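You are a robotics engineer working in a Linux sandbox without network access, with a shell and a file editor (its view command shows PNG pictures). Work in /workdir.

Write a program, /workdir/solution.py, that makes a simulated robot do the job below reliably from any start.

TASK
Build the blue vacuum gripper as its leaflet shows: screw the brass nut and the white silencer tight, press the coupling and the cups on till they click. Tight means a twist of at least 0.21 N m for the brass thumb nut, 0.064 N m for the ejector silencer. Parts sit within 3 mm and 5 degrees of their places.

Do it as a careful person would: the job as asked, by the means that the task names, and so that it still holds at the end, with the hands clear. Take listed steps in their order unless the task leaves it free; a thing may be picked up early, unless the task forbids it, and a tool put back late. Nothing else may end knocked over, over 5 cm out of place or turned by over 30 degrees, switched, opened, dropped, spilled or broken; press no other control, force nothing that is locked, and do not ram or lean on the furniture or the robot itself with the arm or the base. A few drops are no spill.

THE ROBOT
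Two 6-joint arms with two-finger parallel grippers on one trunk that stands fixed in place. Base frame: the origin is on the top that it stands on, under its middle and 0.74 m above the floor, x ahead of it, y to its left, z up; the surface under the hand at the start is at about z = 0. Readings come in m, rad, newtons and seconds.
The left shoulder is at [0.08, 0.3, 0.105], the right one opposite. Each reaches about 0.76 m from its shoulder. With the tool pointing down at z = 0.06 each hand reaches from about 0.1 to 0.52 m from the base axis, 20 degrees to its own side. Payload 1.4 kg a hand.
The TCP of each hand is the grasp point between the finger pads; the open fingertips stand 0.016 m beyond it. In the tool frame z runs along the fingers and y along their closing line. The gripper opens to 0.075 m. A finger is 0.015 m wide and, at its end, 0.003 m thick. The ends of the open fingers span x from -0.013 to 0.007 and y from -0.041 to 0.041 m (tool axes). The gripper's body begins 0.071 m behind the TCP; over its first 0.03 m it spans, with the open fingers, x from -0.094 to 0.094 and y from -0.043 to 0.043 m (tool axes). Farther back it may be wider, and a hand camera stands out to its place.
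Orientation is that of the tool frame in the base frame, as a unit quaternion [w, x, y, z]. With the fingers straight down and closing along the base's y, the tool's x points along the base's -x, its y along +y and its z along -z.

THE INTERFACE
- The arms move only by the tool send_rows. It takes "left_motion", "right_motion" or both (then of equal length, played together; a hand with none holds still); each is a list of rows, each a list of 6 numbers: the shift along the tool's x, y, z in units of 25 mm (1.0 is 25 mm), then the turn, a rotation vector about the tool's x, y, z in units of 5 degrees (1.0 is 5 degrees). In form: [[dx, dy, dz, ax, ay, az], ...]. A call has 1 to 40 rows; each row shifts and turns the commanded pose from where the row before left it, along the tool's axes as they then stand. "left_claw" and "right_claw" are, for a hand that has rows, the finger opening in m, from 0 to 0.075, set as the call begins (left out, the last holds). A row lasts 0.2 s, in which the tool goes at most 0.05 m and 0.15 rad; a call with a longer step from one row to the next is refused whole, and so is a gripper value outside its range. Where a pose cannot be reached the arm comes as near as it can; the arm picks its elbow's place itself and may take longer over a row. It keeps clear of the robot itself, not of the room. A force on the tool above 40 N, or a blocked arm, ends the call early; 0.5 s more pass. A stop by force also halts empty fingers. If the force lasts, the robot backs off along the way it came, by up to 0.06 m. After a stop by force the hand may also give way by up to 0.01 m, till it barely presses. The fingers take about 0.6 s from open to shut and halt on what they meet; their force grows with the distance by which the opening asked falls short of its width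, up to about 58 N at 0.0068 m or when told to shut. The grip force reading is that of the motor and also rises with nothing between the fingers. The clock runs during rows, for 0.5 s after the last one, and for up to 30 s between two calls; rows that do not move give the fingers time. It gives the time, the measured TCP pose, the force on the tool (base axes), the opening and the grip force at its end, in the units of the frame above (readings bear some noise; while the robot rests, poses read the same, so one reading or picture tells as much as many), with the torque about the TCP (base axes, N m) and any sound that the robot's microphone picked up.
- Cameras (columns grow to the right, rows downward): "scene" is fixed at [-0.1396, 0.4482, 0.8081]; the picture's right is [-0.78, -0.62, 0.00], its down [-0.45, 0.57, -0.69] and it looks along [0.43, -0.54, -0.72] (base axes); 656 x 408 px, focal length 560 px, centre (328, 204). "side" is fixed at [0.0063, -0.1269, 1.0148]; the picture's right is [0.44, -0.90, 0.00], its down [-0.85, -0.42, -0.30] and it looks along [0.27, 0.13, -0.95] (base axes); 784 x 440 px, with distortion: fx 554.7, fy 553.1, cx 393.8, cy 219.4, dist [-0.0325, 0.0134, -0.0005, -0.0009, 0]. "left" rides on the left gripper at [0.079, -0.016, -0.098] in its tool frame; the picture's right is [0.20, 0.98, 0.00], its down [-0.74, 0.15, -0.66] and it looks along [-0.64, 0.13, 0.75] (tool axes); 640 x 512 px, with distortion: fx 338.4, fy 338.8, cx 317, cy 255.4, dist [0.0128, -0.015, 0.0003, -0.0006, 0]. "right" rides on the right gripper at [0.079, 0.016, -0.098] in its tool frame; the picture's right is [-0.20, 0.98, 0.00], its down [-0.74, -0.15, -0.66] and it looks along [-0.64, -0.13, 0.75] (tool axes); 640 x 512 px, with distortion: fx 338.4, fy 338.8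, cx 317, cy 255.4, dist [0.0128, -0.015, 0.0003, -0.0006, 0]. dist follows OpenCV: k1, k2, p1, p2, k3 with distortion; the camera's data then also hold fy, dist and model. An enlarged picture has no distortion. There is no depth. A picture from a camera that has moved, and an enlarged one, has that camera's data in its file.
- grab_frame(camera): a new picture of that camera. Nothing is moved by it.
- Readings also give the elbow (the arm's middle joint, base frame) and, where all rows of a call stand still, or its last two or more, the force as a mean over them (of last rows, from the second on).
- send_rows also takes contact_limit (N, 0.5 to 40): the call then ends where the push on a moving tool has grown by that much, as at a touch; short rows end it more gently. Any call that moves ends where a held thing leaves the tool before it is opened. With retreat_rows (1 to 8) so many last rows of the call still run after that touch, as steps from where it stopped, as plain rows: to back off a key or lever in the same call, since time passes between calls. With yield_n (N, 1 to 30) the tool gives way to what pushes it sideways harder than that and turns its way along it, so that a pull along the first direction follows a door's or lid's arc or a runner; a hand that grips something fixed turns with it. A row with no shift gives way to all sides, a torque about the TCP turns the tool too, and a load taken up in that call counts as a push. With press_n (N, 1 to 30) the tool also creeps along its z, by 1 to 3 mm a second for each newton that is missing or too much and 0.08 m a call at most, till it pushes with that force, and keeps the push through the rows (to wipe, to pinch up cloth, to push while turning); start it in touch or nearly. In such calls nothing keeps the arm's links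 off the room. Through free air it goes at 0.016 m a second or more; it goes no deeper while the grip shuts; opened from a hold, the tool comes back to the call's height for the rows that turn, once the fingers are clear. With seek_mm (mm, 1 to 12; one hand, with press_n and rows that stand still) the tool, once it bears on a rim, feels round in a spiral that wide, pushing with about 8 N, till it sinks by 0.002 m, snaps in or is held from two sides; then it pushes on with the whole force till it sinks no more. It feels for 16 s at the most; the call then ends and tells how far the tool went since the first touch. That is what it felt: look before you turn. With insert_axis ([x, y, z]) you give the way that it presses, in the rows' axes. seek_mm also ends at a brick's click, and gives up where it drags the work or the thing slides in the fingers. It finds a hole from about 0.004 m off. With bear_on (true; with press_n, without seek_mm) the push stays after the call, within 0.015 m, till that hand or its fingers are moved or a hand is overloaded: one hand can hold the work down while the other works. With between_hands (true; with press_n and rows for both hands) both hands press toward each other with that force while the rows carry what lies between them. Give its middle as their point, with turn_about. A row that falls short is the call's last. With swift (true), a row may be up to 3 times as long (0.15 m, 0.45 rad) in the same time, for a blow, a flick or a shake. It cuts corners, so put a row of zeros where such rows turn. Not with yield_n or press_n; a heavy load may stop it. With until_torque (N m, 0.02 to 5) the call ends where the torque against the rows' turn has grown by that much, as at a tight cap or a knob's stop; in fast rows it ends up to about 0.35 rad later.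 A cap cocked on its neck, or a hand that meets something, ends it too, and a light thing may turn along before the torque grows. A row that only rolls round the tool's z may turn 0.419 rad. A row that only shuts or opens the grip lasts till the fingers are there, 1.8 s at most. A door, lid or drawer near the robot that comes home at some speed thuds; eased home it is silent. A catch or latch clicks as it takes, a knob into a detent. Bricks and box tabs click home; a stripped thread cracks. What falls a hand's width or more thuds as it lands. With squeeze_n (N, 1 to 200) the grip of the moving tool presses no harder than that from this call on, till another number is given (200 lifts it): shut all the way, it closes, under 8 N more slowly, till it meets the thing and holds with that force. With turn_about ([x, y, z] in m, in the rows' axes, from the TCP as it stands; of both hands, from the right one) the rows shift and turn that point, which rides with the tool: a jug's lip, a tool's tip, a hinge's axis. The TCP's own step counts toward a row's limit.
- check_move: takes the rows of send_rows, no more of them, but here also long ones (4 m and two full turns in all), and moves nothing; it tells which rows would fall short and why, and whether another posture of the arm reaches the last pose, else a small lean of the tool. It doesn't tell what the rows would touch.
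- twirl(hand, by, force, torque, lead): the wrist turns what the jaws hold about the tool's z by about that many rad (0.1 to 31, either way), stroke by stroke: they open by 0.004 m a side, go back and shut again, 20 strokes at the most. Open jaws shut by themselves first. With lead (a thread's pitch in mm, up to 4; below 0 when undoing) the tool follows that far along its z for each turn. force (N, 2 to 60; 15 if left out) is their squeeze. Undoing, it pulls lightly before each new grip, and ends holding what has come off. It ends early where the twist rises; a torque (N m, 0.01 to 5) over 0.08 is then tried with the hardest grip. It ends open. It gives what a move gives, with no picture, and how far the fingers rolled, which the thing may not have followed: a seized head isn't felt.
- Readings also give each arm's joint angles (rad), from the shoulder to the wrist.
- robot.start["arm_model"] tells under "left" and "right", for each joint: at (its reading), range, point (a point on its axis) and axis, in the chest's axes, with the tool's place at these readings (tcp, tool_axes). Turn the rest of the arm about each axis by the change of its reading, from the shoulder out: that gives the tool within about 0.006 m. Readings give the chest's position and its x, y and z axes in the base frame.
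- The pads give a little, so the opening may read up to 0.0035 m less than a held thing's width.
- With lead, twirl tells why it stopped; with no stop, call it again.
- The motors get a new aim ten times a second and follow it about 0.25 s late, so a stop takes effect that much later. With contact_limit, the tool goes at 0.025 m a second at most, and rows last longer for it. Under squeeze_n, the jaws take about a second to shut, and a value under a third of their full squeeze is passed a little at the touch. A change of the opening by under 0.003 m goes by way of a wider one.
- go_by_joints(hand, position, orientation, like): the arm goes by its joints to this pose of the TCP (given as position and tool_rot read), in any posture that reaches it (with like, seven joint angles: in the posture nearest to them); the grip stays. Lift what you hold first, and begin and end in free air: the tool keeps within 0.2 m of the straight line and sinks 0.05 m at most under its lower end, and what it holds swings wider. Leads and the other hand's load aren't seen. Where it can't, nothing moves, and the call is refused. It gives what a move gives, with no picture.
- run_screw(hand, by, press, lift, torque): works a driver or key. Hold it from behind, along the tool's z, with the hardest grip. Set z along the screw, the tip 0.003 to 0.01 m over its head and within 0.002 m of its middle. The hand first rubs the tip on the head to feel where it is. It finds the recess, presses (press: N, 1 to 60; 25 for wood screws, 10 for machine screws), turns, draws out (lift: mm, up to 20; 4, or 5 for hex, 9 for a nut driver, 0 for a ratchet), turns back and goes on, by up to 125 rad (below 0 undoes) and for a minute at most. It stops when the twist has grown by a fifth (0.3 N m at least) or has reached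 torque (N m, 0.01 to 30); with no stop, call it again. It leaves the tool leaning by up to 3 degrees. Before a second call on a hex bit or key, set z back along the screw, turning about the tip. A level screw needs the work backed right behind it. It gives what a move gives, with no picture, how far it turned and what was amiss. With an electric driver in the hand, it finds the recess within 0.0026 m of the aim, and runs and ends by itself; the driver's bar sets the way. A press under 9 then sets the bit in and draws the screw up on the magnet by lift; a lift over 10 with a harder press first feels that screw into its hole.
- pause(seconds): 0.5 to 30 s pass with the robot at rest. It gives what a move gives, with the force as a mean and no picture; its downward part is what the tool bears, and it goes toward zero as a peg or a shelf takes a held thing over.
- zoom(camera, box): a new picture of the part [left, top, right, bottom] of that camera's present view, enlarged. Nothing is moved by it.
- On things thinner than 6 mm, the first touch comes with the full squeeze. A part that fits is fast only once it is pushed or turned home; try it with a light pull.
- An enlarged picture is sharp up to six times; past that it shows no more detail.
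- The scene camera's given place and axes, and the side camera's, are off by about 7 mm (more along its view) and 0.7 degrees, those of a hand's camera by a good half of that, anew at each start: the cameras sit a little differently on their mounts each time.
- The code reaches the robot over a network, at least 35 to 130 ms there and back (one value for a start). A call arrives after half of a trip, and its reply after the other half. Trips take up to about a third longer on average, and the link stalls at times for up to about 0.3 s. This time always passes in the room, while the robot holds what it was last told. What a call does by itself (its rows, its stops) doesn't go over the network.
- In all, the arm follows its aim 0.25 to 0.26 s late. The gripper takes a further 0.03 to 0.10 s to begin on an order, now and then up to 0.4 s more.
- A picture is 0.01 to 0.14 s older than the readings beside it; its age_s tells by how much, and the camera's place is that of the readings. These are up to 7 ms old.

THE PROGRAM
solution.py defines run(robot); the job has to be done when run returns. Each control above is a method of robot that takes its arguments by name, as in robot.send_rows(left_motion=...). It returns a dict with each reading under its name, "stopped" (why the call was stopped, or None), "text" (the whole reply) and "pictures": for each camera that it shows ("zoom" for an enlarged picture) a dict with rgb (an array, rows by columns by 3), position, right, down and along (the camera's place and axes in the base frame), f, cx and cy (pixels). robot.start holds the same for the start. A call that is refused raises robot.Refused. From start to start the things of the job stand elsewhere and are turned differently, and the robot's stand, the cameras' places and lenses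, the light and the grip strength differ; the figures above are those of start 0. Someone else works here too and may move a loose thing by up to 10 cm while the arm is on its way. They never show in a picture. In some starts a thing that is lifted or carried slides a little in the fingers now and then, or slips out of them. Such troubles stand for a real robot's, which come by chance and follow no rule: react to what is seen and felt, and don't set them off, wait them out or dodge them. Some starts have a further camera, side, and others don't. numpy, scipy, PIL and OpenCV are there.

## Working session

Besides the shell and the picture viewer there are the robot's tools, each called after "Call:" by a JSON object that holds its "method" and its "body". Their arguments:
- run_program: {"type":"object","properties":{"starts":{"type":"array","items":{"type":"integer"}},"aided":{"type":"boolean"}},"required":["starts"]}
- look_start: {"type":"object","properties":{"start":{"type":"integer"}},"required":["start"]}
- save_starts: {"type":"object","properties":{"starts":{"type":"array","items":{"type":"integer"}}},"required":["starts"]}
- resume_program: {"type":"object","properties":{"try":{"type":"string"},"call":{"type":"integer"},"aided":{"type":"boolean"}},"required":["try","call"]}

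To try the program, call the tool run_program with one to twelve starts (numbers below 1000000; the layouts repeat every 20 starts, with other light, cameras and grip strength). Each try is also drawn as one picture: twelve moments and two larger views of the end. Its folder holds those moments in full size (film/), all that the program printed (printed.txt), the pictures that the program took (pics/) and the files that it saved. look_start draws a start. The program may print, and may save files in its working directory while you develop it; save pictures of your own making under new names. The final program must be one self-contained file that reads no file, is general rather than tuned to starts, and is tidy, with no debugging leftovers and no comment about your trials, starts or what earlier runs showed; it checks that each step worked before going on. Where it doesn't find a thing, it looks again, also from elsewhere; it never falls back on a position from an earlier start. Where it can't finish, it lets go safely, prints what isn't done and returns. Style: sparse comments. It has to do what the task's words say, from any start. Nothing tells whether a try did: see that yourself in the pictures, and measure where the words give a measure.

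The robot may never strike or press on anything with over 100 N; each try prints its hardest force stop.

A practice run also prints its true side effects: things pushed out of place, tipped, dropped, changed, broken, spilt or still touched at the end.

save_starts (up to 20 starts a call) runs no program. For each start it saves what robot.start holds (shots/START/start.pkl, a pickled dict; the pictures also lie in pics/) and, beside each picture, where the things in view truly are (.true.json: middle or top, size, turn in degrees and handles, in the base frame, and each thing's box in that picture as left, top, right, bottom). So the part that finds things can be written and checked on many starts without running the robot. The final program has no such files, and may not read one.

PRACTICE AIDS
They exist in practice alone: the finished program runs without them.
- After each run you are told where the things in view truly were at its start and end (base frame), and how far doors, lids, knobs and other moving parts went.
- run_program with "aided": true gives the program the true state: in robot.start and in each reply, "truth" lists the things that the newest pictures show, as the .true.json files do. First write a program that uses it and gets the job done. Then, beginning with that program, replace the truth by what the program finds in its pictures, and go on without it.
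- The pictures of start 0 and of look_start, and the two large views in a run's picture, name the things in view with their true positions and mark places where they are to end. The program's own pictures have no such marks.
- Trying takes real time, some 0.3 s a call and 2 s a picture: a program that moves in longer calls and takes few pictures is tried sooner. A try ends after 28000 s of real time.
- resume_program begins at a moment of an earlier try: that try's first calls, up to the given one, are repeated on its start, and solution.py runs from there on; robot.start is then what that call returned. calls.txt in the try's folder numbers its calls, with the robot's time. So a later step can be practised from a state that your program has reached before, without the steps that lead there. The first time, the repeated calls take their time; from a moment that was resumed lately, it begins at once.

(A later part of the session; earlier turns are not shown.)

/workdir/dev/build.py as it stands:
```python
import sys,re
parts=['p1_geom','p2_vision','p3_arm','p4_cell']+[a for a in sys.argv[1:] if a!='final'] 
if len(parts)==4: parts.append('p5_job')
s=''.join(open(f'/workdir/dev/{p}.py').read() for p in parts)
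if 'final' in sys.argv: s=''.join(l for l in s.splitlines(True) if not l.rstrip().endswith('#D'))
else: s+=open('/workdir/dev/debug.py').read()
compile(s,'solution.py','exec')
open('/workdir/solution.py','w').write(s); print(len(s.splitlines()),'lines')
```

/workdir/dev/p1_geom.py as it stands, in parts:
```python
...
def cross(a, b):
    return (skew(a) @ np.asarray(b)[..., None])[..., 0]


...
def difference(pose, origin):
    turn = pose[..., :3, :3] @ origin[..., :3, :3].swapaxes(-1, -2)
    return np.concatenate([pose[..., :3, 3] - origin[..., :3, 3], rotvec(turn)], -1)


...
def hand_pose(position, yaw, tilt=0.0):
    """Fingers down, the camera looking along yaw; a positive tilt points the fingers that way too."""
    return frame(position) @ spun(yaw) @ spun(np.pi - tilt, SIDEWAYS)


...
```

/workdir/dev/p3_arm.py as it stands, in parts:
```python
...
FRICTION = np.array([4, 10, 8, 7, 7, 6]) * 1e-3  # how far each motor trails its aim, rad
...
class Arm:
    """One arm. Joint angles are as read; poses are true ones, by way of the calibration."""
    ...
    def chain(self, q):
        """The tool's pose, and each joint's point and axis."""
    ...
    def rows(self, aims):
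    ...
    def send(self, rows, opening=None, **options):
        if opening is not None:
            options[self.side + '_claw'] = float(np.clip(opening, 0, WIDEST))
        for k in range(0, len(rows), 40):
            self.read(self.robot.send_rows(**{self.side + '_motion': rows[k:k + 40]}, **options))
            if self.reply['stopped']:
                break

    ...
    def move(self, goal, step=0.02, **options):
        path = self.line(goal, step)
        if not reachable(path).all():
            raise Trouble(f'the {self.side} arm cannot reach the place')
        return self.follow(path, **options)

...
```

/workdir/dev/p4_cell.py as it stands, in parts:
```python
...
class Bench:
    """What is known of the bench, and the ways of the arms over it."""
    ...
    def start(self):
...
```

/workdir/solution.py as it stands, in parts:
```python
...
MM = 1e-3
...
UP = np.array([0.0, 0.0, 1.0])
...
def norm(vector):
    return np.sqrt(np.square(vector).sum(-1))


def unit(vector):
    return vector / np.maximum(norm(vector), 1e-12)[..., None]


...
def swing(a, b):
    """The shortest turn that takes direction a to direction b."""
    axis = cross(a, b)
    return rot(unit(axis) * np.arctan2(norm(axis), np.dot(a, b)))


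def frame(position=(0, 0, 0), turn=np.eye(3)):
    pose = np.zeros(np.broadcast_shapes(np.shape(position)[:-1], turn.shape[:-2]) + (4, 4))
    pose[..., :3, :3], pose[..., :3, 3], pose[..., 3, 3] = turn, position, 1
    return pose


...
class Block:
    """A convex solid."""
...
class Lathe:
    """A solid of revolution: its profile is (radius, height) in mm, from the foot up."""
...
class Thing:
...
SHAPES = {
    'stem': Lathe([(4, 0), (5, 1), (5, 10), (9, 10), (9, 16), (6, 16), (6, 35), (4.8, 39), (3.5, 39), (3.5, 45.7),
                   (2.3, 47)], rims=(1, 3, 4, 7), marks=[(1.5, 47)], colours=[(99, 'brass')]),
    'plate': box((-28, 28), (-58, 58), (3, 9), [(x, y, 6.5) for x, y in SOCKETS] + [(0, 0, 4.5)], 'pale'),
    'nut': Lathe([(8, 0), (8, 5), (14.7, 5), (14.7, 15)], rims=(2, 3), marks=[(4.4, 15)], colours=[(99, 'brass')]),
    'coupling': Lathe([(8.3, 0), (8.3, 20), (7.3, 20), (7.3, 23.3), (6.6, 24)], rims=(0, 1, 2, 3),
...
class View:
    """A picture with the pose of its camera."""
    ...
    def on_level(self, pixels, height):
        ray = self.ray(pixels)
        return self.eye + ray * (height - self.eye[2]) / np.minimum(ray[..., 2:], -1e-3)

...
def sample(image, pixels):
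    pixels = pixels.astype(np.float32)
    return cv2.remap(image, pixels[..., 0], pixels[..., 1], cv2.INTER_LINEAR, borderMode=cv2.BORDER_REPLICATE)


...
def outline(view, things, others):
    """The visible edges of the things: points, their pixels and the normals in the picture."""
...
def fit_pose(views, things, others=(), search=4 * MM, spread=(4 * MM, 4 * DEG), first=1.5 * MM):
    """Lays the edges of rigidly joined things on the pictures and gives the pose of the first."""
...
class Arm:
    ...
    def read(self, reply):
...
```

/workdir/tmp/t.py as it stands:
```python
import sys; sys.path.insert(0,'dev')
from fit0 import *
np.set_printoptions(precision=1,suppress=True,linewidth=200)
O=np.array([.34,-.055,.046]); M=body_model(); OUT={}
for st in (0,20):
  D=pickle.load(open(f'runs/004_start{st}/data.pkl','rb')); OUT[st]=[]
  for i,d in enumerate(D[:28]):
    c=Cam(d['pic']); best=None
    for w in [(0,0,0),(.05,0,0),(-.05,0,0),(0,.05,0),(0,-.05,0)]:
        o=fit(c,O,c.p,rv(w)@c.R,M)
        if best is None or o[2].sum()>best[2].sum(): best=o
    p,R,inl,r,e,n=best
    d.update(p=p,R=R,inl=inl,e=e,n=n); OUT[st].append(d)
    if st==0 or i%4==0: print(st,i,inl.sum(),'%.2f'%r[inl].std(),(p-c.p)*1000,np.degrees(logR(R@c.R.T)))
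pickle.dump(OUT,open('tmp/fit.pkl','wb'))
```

```bash
cd /workdir; cat /tmp/t.py | head -30; cat > /tmp/a2.py <<'E'
import pickle,numpy as np,sys,cv2
sys.path.insert(0,'/workdir'); import solution as S
np.set_printoptions(precision=1,suppress=True,linewidth=220)
class R: pass
def mk(s):
    r=R(); r.start=pickle.load(open(f'/workdir/shots/{s}/start.pkl','rb')); return r
im=np.full((6*200,1500,3),255,np.uint8)
for s in (0,):
    arm=S.Arm(mk(s),'right')
    data,_,_=pickle.load(open(f'/workdir/runs/012_start{s}/data.pkl','rb'))
    A=np.array([d['aim'] for d in data]); M=np.array([d['motor'] for d in data]); T=[]
    for d in data:
        tool,p,a=arm.chain(d['motor']); J=np.c_[S.cross(a,tool[:3,3]-p),a]
        T.append(-J@np.r_[d['r']['right_contact_force'],d['r']['right_moment']])
    T=np.array(T)
    for j in range(6):
        e=A[:,j]-M[:,j]; c=np.corrcoef(e,T[:,j])[0,1]; k=np.polyfit(e,T[:,j],1)
        print(j,c.round(2),k.round(2),T[:,j].std().round(3))
        for v,col in ((A[:,j]-A[0,j],(0,0,0)),(M[:,j]-A[0,j],(0,0,255)),(T[:,j]/np.abs(T[:,j]).max()*.015,(255,128,0))):
            pts=np.c_[np.arange(len(v))*11,j*200+100-v*3500].astype(np.int32)
            cv2.polylines(im,[pts],False,col,1,16)
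            for p in pts: cv2.circle(im,tuple(p.tolist()),2,col,-1)
cv2.imwrite('/tmp/v.png',im)
E
python /tmp/a2.py
```

```text
import pickle,os,time
os.chdir('/tmp')
exec(open('/workdir/solution.py').read())
class R: Refused=Exception
R.start=pickle.load(open('/workdir/shots/0/start.pkl','rb'))
b=Bench(R); a=b.arms[0]
print(a.tool()[:3,3]*1e3, a.joints_for(b.parking(a)), b.arms[1].joints_for(b.parking(b.arms[1])))
for x in b.arms: x.motor=x.joints_for(b.parking(x))
print(a.gaps(a.q,b.obstacles(a),.075))
b.body=frame([.34,-.055,.045])
t=time.time(); q,c=b.viewpoints(a); print(len(q),time.time()-t)
t=time.time(); print([len(b.route(a,x,.075)) for x in q[::25]],time.time()-t)
print(len(b.mat()))
for x in b.arms: print(x.axes.round(1).tolist(), x.limits.tolist()); print(np.round(apply(inverse(x.tool()),x.limbs(x.q)[0])*1e3)[:9].tolist())
0 0.41 [16.8 -0. ] 0.189
1 -0.14 [-3.5 -0.1] 0.242
2 0.64 [59.1  0.2] 0.719
3 -0.27 [-15.1   0. ] 0.483
4 -0.16 [-2.8  0. ] 0.117
5 0.52 [4.8 0. ] 0.058
```

View /tmp/v.png

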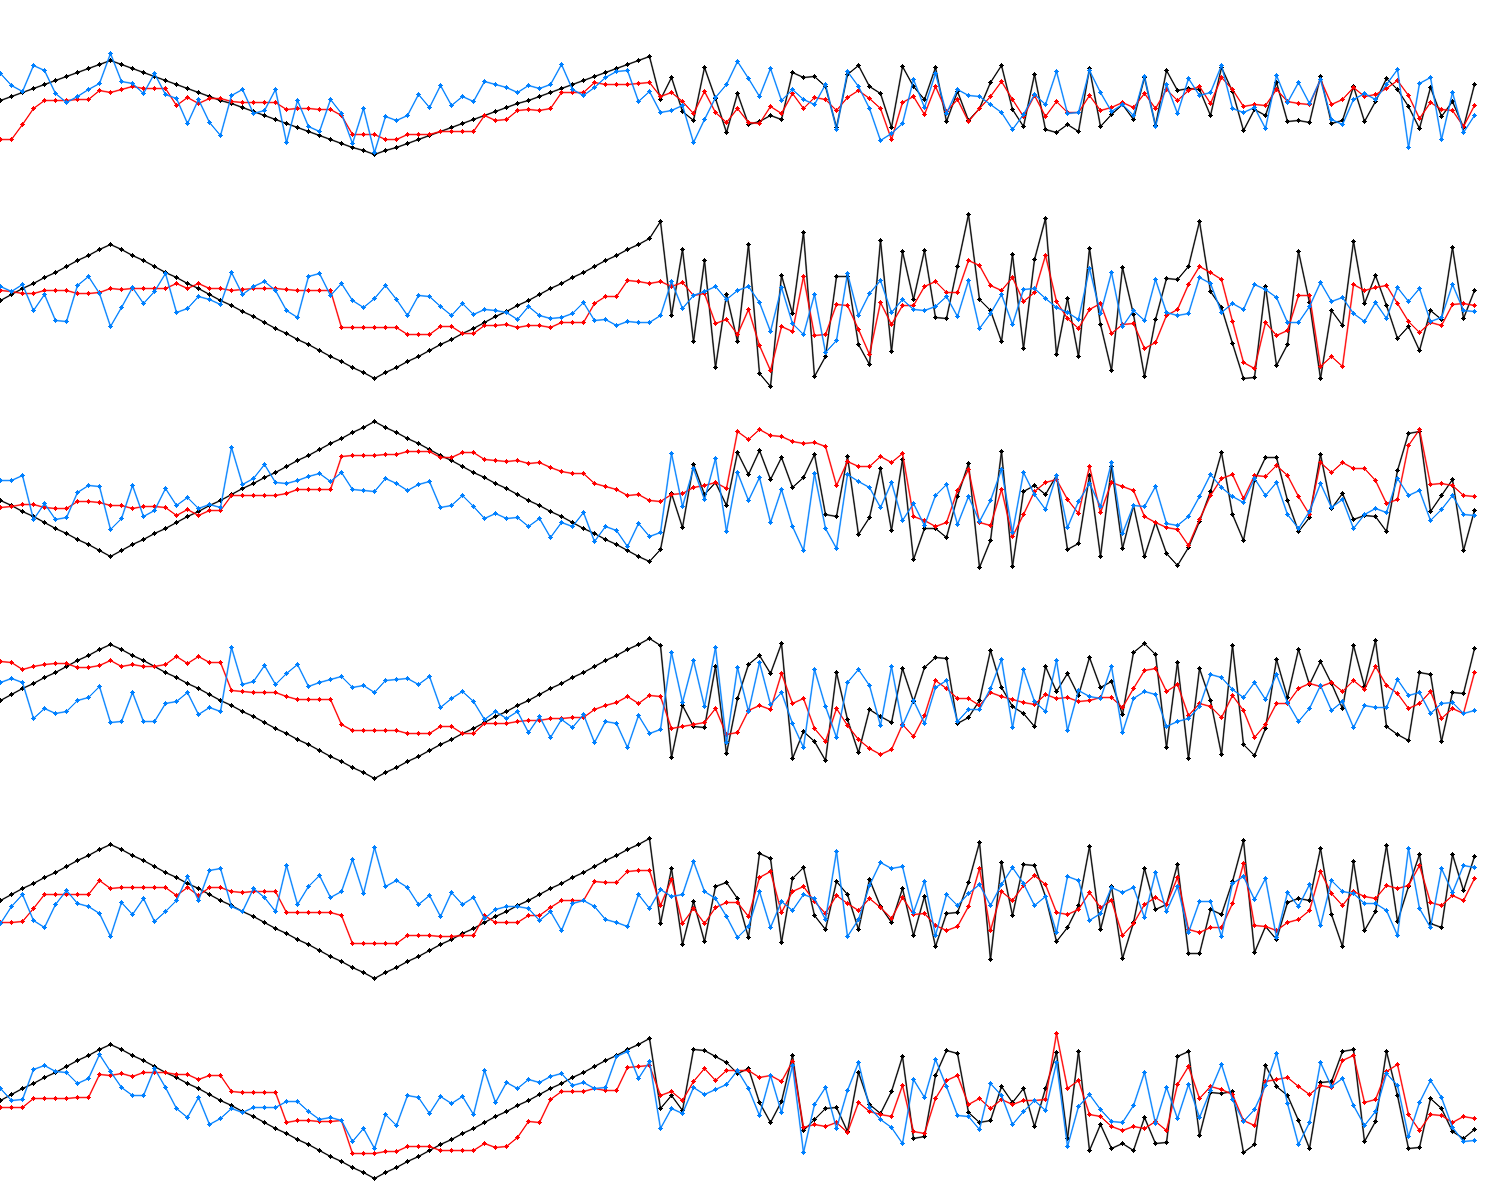

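```bash
cd /workdir; cat > dev/x1.py <<'E'


def run(robot):
    import pickle
    bench = Bench(robot)
    rng = np.random.default_rng(1)
    data = []
    arm = bench.arms[0]
    arm.move(hand_pose([0.3, -0.2 * arm.inward, 0.13], 0.5 * arm.inward), step=0.03)
    def go(aims, tag):
        arm.send(arm.rows(aims)); arm.aim = aims[-1]
        data.append(dict(tag=tag, aim=aims[-1], motor=arm.motor, F=arm.force, M=arm.moment))
    base = arm.aim.copy()
    sg = np.array([1, 1, -1, 1, 1, 1])
    for tag, (a, b, n) in dict(p0=(0, 0, 4), p1=(2, .3, 8), p2=(2, .3, 16), p3=(3, .8, 10), p4=(4, .5, 14), p5=(1.3, .7, 8)).items():
        for k in range(14):
            t = base + rng.uniform(-1, 1, 6) * FRICTION * 2
            go([t + FRICTION * sg * amp * (-1) ** i for i, amp in enumerate(np.linspace(a, b, n))] + [t], tag)
    pickle.dump(data, open('data.pkl', 'wb'))
E
python dev/build.py x1
```

```text
1245 lines
```

Call:
{"method": "run_program", "body": {"starts": [0]}}

```text
start 0: the program ran to its end; ended at 234 s after 85 calls; force stops 0; side effects: none; picture: runs/013_start0/film.png
truly, at the start (base frame, m): cup stem middle [0.329, 0.22, 0.024], turned -32.0 degrees; cup stem middle [0.233, 0.092, 0.024], turned 35.0 degrees; cup stem middle [0.248, 0.187, 0.024], turned -68.0 degrees; cup stem middle [0.238, 0.01, 0.024], turned 177.0 degrees; clamp plate middle [0.411, -0.278, 0.005], turned -31.0 degrees; brass thumb nut middle [0.128, 0.021, 0.008], turned 23.0 degrees; ejector silencer middle [0.252, -0.095, 0.015], turned -82.0 degrees; hose coupling middle [0.294, -0.238, 0.012], turned 178.0 degrees; suction cup middle [0.437, -0.023, 0.012], turned 27.0 degrees; suction cup middle [0.463, -0.087, 0.012], turned 170.0 degrees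; suction cup middle [0.154, -0.104, 0.012], turned 117.0 degrees; suction cup middle [0.466, -0.143, 0.012], turned -65.0 degrees; blue pump head middle [0.36, 0.32, 0.013], turned -90.0 degrees; inlet filter middle [0.465, 0.33, 0.02], turned -90.0 degrees; valve plate middle [0.36, 0.408, 0.005], turned -90.0 degrees; pump diaphragm middle [0.468, 0.405, 0.007], turned -90.0 degrees
truly, at the end (base frame, m): cup stem middle [0.329, 0.22, 0.024], turned -32.0 degrees; cup stem middle [0.233, 0.092, 0.024], turned 35.0 degrees; cup stem middle [0.248, 0.187, 0.024], turned -68.0 degrees; cup stem middle [0.238, 0.01, 0.024], turned 177.0 degrees; clamp plate middle [0.411, -0.278, 0.005], turned -31.0 degrees; brass thumb nut middle [0.128, 0.021, 0.008], turned 23.0 degrees; ejector silencer middle [0.252, -0.095, 0.015], turned -82.0 degrees; hose coupling middle [0.294, -0.238, 0.012], turned 178.0 degrees; suction cup middle [0.437, -0.023, 0.012], turned 27.0 degrees; suction cup middle [0.463, -0.087, 0.012], turned 170.0 degrees; suction cup middle [0.154, -0.104, 0.012], turned 117.0 degrees; suction cup middle [0.466, -0.143, 0.012], turned -65.0 degrees; blue pump head middle [0.36, 0.32, 0.013], turned -90.0 degrees; inlet filter middle [0.465, 0.33, 0.02], turned -90.0 degrees; valve plate middle [0.36, 0.408, 0.005], turned -90.0 degrees; pump diaphragm middle [0.468, 0.405, 0.007], turned -90.0 degrees
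```

```bash
cd /workdir; cat > /tmp/a3.py <<'E'
import pickle,numpy as np,sys,glob
np.set_printoptions(precision=1,suppress=True,linewidth=220)
for f in sys.argv[1:]:
  data=pickle.load(open(f'/workdir/runs/{f}/data.pkl','rb'))
  for tag in sorted({d['tag'] for d in data}):
    e=np.array([d['aim']-d['motor'] for d in data if d['tag']==tag])*1e3
    F=np.array([d['F'] for d in data if d['tag']==tag]);M=np.array([d['M'] for d in data if d['tag']==tag])
    print(tag,'mean',e.mean(0),'std',e.std(0),'dstd',np.diff(e,axis=0).std(0)/1.41,'F',F.mean(0),F.std(0),'M*100',M.std(0)*100)
E
python /tmp/a3.py 013_start0
```

```text
p0 mean [ 3.2  1.2 -1.3  1.2  2.9  0.9] std [3.6 9.1 5.4 8.3 5.8 5.1] dstd [ 2.7 11.   4.5  6.7  6.9  3.8] F [0.3 0.  0.2] [1.9 1.  0.9] M*100 [3.5 3.  2.1]
p1 mean [ 2.5 -0.6 -3.2  1.6 -1.1  4.3] std [2.4 3.  3.1 2.4 1.  1.8] dstd [2.3 2.9 3.8 2.1 1.1 1.5] F [ 0.5  0.4 -0.1] [1.1 0.9 0.8] M*100 [2.7 2.3 3.7]
p2 mean [ 5.8  1.9 -3.4 -1.2 -1.6  6.6] std [1.9 2.1 2.4 1.5 0.7 1.6] dstd [1.6 1.7 2.3 1.1 0.7 1.3] F [1.1 0.4 0.2] [1.  0.6 1. ] M*100 [2.1 2.2 1.4]
p3 mean [ 4.9  5.7 -7.1 -0.6 -0.6  5.6] std [2.  1.9 2.2 1.5 2.1 2.9] dstd [2.1 1.8 2.1 1.2 2.5 3.6] F [-0.2  0.1 -0.5] [1.6 0.7 0.8] M*100 [2.3 3.  3. ]
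p4 mean [ 5.1  4.7 -5.9 -2.4 -1.7  5.4] std [1.7 1.8 2.  1.4 1.1 2.9] dstd [1.3 1.4 1.7 1.4 0.9 3.1] F [ 0.   0.1 -0.2] [0.9 0.7 0.7] M*100 [2.8 2.5 2.1]
p5 mean [ 4.8  5.6 -6.9 -2.  -1.9  4.8] std [2.4 3.5 3.5 3.5 1.6 2.9] dstd [2.6 3.6 3.4 3.5 1.8 3.4] F [-0.  -0.1 -0.2] [1.7 0.9 1.2] M*100 [2.8 3.8 2.3]
```

```bash
cd /workdir; cat > /tmp/a4.py <<'E'
import pickle,numpy as np,sys,cv2
sys.path.insert(0,'/workdir'); import solution as S
np.set_printoptions(precision=1,suppress=True,linewidth=220)
class R: pass
r=R(); r.start=pickle.load(open(f'/workdir/shots/0/start.pkl','rb'))
arm=S.Arm(r,'right')
data=pickle.load(open(f'/workdir/runs/{sys.argv[1]}/data.pkl','rb'))
for tag in sorted({d['tag'] for d in data}):
    D=[d for d in data if d['tag']==tag]
    e=np.array([S.difference(arm.chain(d['motor'])[0],arm.chain(d['aim'])[0]) for d in D])*1e3
    print(tag,e.mean(0),e.std(0))
    if tag in sys.argv[2:]:
        for d,x in zip(D,e): print('   ',x,(d['aim']-d['motor'])*1e3,(d['aim']-data[0]['aim'])*1e3)
E
python /tmp/a4.py 013_start0 p4
```

```text
p0 [ 0.1 -0.4 -0.1  3.1  0.2 -2.2] [ 1.7  1.5  1.9  3.8 11.4  4.8]
p1 [ 0.1 -1.1 -0.9 -1.9  1.5  1.8] [0.8 0.7 0.9 2.  3.9 2.1]
p2 [-0.2 -2.3 -0.2 -2.6  1.8  0.8] [0.6 0.6 0.4 0.8 1.9 2.1]
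p3 [-1.2 -2.3 -0.1 -1.5  1.6  0.7] [0.4 0.5 0.3 2.  2.1 2.4]
p4 [-1.2 -2.5 -0.  -3.   2.6  0.3] [0.5 0.4 0.4 1.  1.5 2.6]
    [-1.2 -2.5  0.2 -2.3  2.3  2.6] [ 4.9  5.4 -5.6 -2.9 -1.1  7.4] [  3.7 -32.9  21.2  -3.3  -3.8   4.9]
    [-0.6 -2.2 -0.2 -3.8  1.   5.5] [ 3.6  3.5 -5.  -0.8 -2.9  9.1] [ -5.  -28.3  11.2 -11.9   4.7   2.8]
    [-1.4 -2.   0.5 -4.6 -0.2 -3. ] [ 2.4  6.5 -5.7 -2.4 -4.3 -0.6] [-4.8 -6.9  4.3 -1.   5.7 -2.9]
    [-1.9 -2.5  0.1 -4.2  2.4 -0.5] [ 3.6  6.7 -7.8 -2.8 -2.9  3.2] [ -5.4 -18.6   7.4  -9.1   5.2  -9.3]
    [-0.6 -2.   0.4 -1.7  0.6  0.2] [ 4.6  4.1 -3.3 -1.9 -1.2  4.8] [  5.1 -36.   21.9  -3.8  17.1   5.8]
    [-1.1 -2.   0.2 -1.8  4.1  0.5] [ 4.6  2.8 -2.9 -4.3  0.   5.1] [ -5.6 -20.3   9.4  -8.9   1.9   6.1]
    [-1.4 -2.5  0.3 -3.5  2.3 -5.4] [ 5.4  5.3 -5.1 -3.8 -2.3  0.1] [ -4.9 -23.9  12.8 -14.6  -5.3  13. ]
    [-1.3 -3.1 -0.2 -2.   2.5  1.6] [ 7.   6.4 -8.8 -0.6 -0.9  8.6] [ 2.9 -4.7  6.8 -0.1 14.  13.3]
    [-2.1 -3.  -0.2 -3.5  3.9  0.6] [ 5.4  7.4 -9.7 -2.6 -1.6  6. ] [ -5.  -18.9   7.7  -9.4  -1.7  -7.7]
    [-1.8 -2.2  0.3 -2.1  2.1  0.9] [ 3.7  7.2 -7.3 -2.6 -1.1  4.6] [ -0.6 -12.4   7.7   1.1   2.6  -3. ]
    [-1.  -2.7 -0.5 -2.7  4.3  1.5] [ 6.4  3.2 -6.2 -1.8 -0.5  7.9] [  4.8 -19.4   4.1 -18.5  17.8  12.9]
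    [-0.8 -3.4 -1.  -3.1  4.8 -1.7] [ 9.1  2.8 -8.  -0.4 -0.8  7.4] [  2.2 -26.9  18.2 -20.5   0.3   2.8]
    [-0.3 -2.4 -0.3 -2.7  2.2 -1.6] [ 6.3  1.7 -3.8 -0.9 -1.6  4.7] [ -1.8 -24.   26.6 -21.8   8.5  -9.2]
    [-1.4 -2.6  0.2 -4.8  4.4  3.5] [ 4.   3.6 -4.2 -5.2 -2.7  7.5] [ -6.7 -29.6  27.1  -6.2  15.6  -9. ]
p5 [-1.4 -2.5 -0.  -3.2  2.3 -0. ] [0.8 0.8 1.2 2.4 5.6 3.4]
```

```bash
cd /workdir; cat > dev/an/off.py <<'E'
import pickle,os,sys,glob,cv2,numpy as np
os.chdir('/tmp')
exec(open('/workdir/solution.py').read())
KEEP=False
def load(run,n):
    f=glob.glob(f'/workdir/runs/{run}/v{n:03d}_*.pkl')[0]
    d,pose,things,others=pickle.load(open(f,'rb'))
    d=dict(d); d['rgb']=cv2.imdecode(d['png'],1)
    v=View(d,pose)
    fing=[Thing('finger',Block(c),p) for n_,p,c in others if n_=='finger']
    return v,things,fing
def draw(v,things,others=(),z=1,box=None,joined=False):
    im=(255*(v.pic['rgb'][:,:,::-1]/255.)**.7).astype(np.uint8).copy()
    im=cv2.resize(im,None,fx=z,fy=z,interpolation=cv2.INTER_CUBIC)
    P=[]
    for g in ([things] if joined else [[t] for t in things]):
        for p in outline(v,g,others)[1]:
            P.append(p); cv2.circle(im,tuple((((p+.5)*z-.5)*8).round().astype(int).tolist()),10,(0,0,255),-1,16,3)
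    if box and P:
        c=((np.min(P,0)+np.max(P,0))/2*z); im=cv2.getRectSubPix(im,(box,box),tuple(c.tolist()))
    return im
def sheet(ims,n):
    while len(ims)%n: ims.append(0*ims[0])
    cv2.imwrite('/tmp/v.png',np.vstack([np.hstack(ims[k:k+n]) for k in range(0,len(ims),n)]))
def fit_shape(make,p0,steps,cases,rounds=4):
    """cases: (view, pose, others, spread)"""
    p=np.array(p0,float); poses=[c[1] for c in cases]
    def score(p,keep=False):
        sh=make(p); tot=0
        for i,(v,_,o,sp) in enumerate(cases):
            f=fit_pose([v],[Thing('x',sh,poses[i])],o,0,sp,0.8*MM)
            if keep: poses[i]=f.pose
            _,px,nr=outline(v,[Thing('x',sh,f.pose)],o)
            c=norm(sample(v.signal,(px+nr)[None])-sample(v.signal,(px-nr)[None]))[0]
            tot+=(c/(c+.7)).mean()
        return tot/len(cases)
    best=score(p,True)
    for r in range(rounds):
        for k,s in enumerate(steps):
            for d in (1,-1):
                while s:
                    q=p.copy(); q[k]+=d*s/(1+r)
                    sc=score(q)
                    if sc>best+1e-4: p=q; best=max(sc,score(p,True))
                    else: break
        print(r,round(best,3),np.round(p,2).tolist(),flush=True)
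    return p,poses
E
cat > /tmp/s1.py <<'E'
exec(open('/workdir/dev/an/off.py').read())
def make(p):
    a,b,c,d,rp,rs,rt,ch,rc=p
    return Lathe([(rp-1,0),(rp,1),(rp,a),(9,a),(9,b),(rs,b),(rs,c),(rc,d),(rt,d),(rt,47-ch),(rt-ch,47)],rims=(0,1,3,4,7,10),marks=[(1.5,47)])
sp=(5*MM,5*MM,5*MM,.05,.05,.05)
cases=[]
for n,foot,tip in ((47,(500,225),(330,372)),(79,(305,240),(555,55))):
    v,th,f=load('010_start0',n)
    k=v.size[0]/640
    A=v.on_level(np.array(foot)*k,0.0555); B=v.on_level(np.array(tip)*k,0.048)
    print(norm(A-B))
    pose=frame(A,swing(UP,unit(B-A)))
    oth=f+([Thing('stem',SHAPES['stem'],th[0][1])] if n==47 else [])
    sh=make([12,18,36,39,5,6,3.5,1,4.8])
    for r in (3,2,1): pose=fit_pose([v],[Thing('x',sh,pose)],oth,2*MM,sp,r*MM).pose
    cases.append((v,pose,oth,sp))
for n in (23,24,34,50,66,63,47):
    v,th,f=load('010_start0',n); cases.append((v,th[0][1],f,(5*MM,5*MM,5*MM,.02,.02,.02)))
p,poses=fit_shape(make,[12,18,36,39,5,6,3.5,1,4.8],[.6]*4+[.2]*3+[.3,.3],cases,3)
for q in poses: print(q[:3,3]*1e3,q[:2,2]*1e3)
sheet([draw(c[0],[Thing('x',make(p),q)],c[2],2,600) for c,q in list(zip(cases,poses))[:6]],3)
E
time python /tmp/s1.py
```

```text
0.044720068607455886
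0.04507020231641733
0 0.739 [12.0, 16.8, 36.0, 39.0, 5.0, 6.0, 3.5, 1.0, 4.8]
1 0.742 [11.7, 16.8, 36.0, 39.0, 5.0, 6.0, 3.5, 1.0, 4.8]
2 0.744 [11.9, 16.8, 36.0, 39.0, 4.93, 6.0, 3.5, 1.0, 4.8]
[325.7  -5.7  57.1] [846.8 508.5]
[ 354.5 -105.2   56.3] [-347.7  925.8]
[329.8 218.4   1.1] [2.2 0. ]
[330.4 219.5   1.2] [ 0.3 -2.5]
[234.2  88.3   1.5] [1.3 3.9]
[239.2   5.7   1.2] [ 6.3 -1.2]
[250.6 185.6   2.1] [ 3.5 -1.5]
[ 324.6 -100.4   33.6] [3.5 4.7]
[356.4 -11.5  35.1] [-3.7 -4.4]
real	1m6.083s
user	1m4.584s
sys	0m0.903s
```

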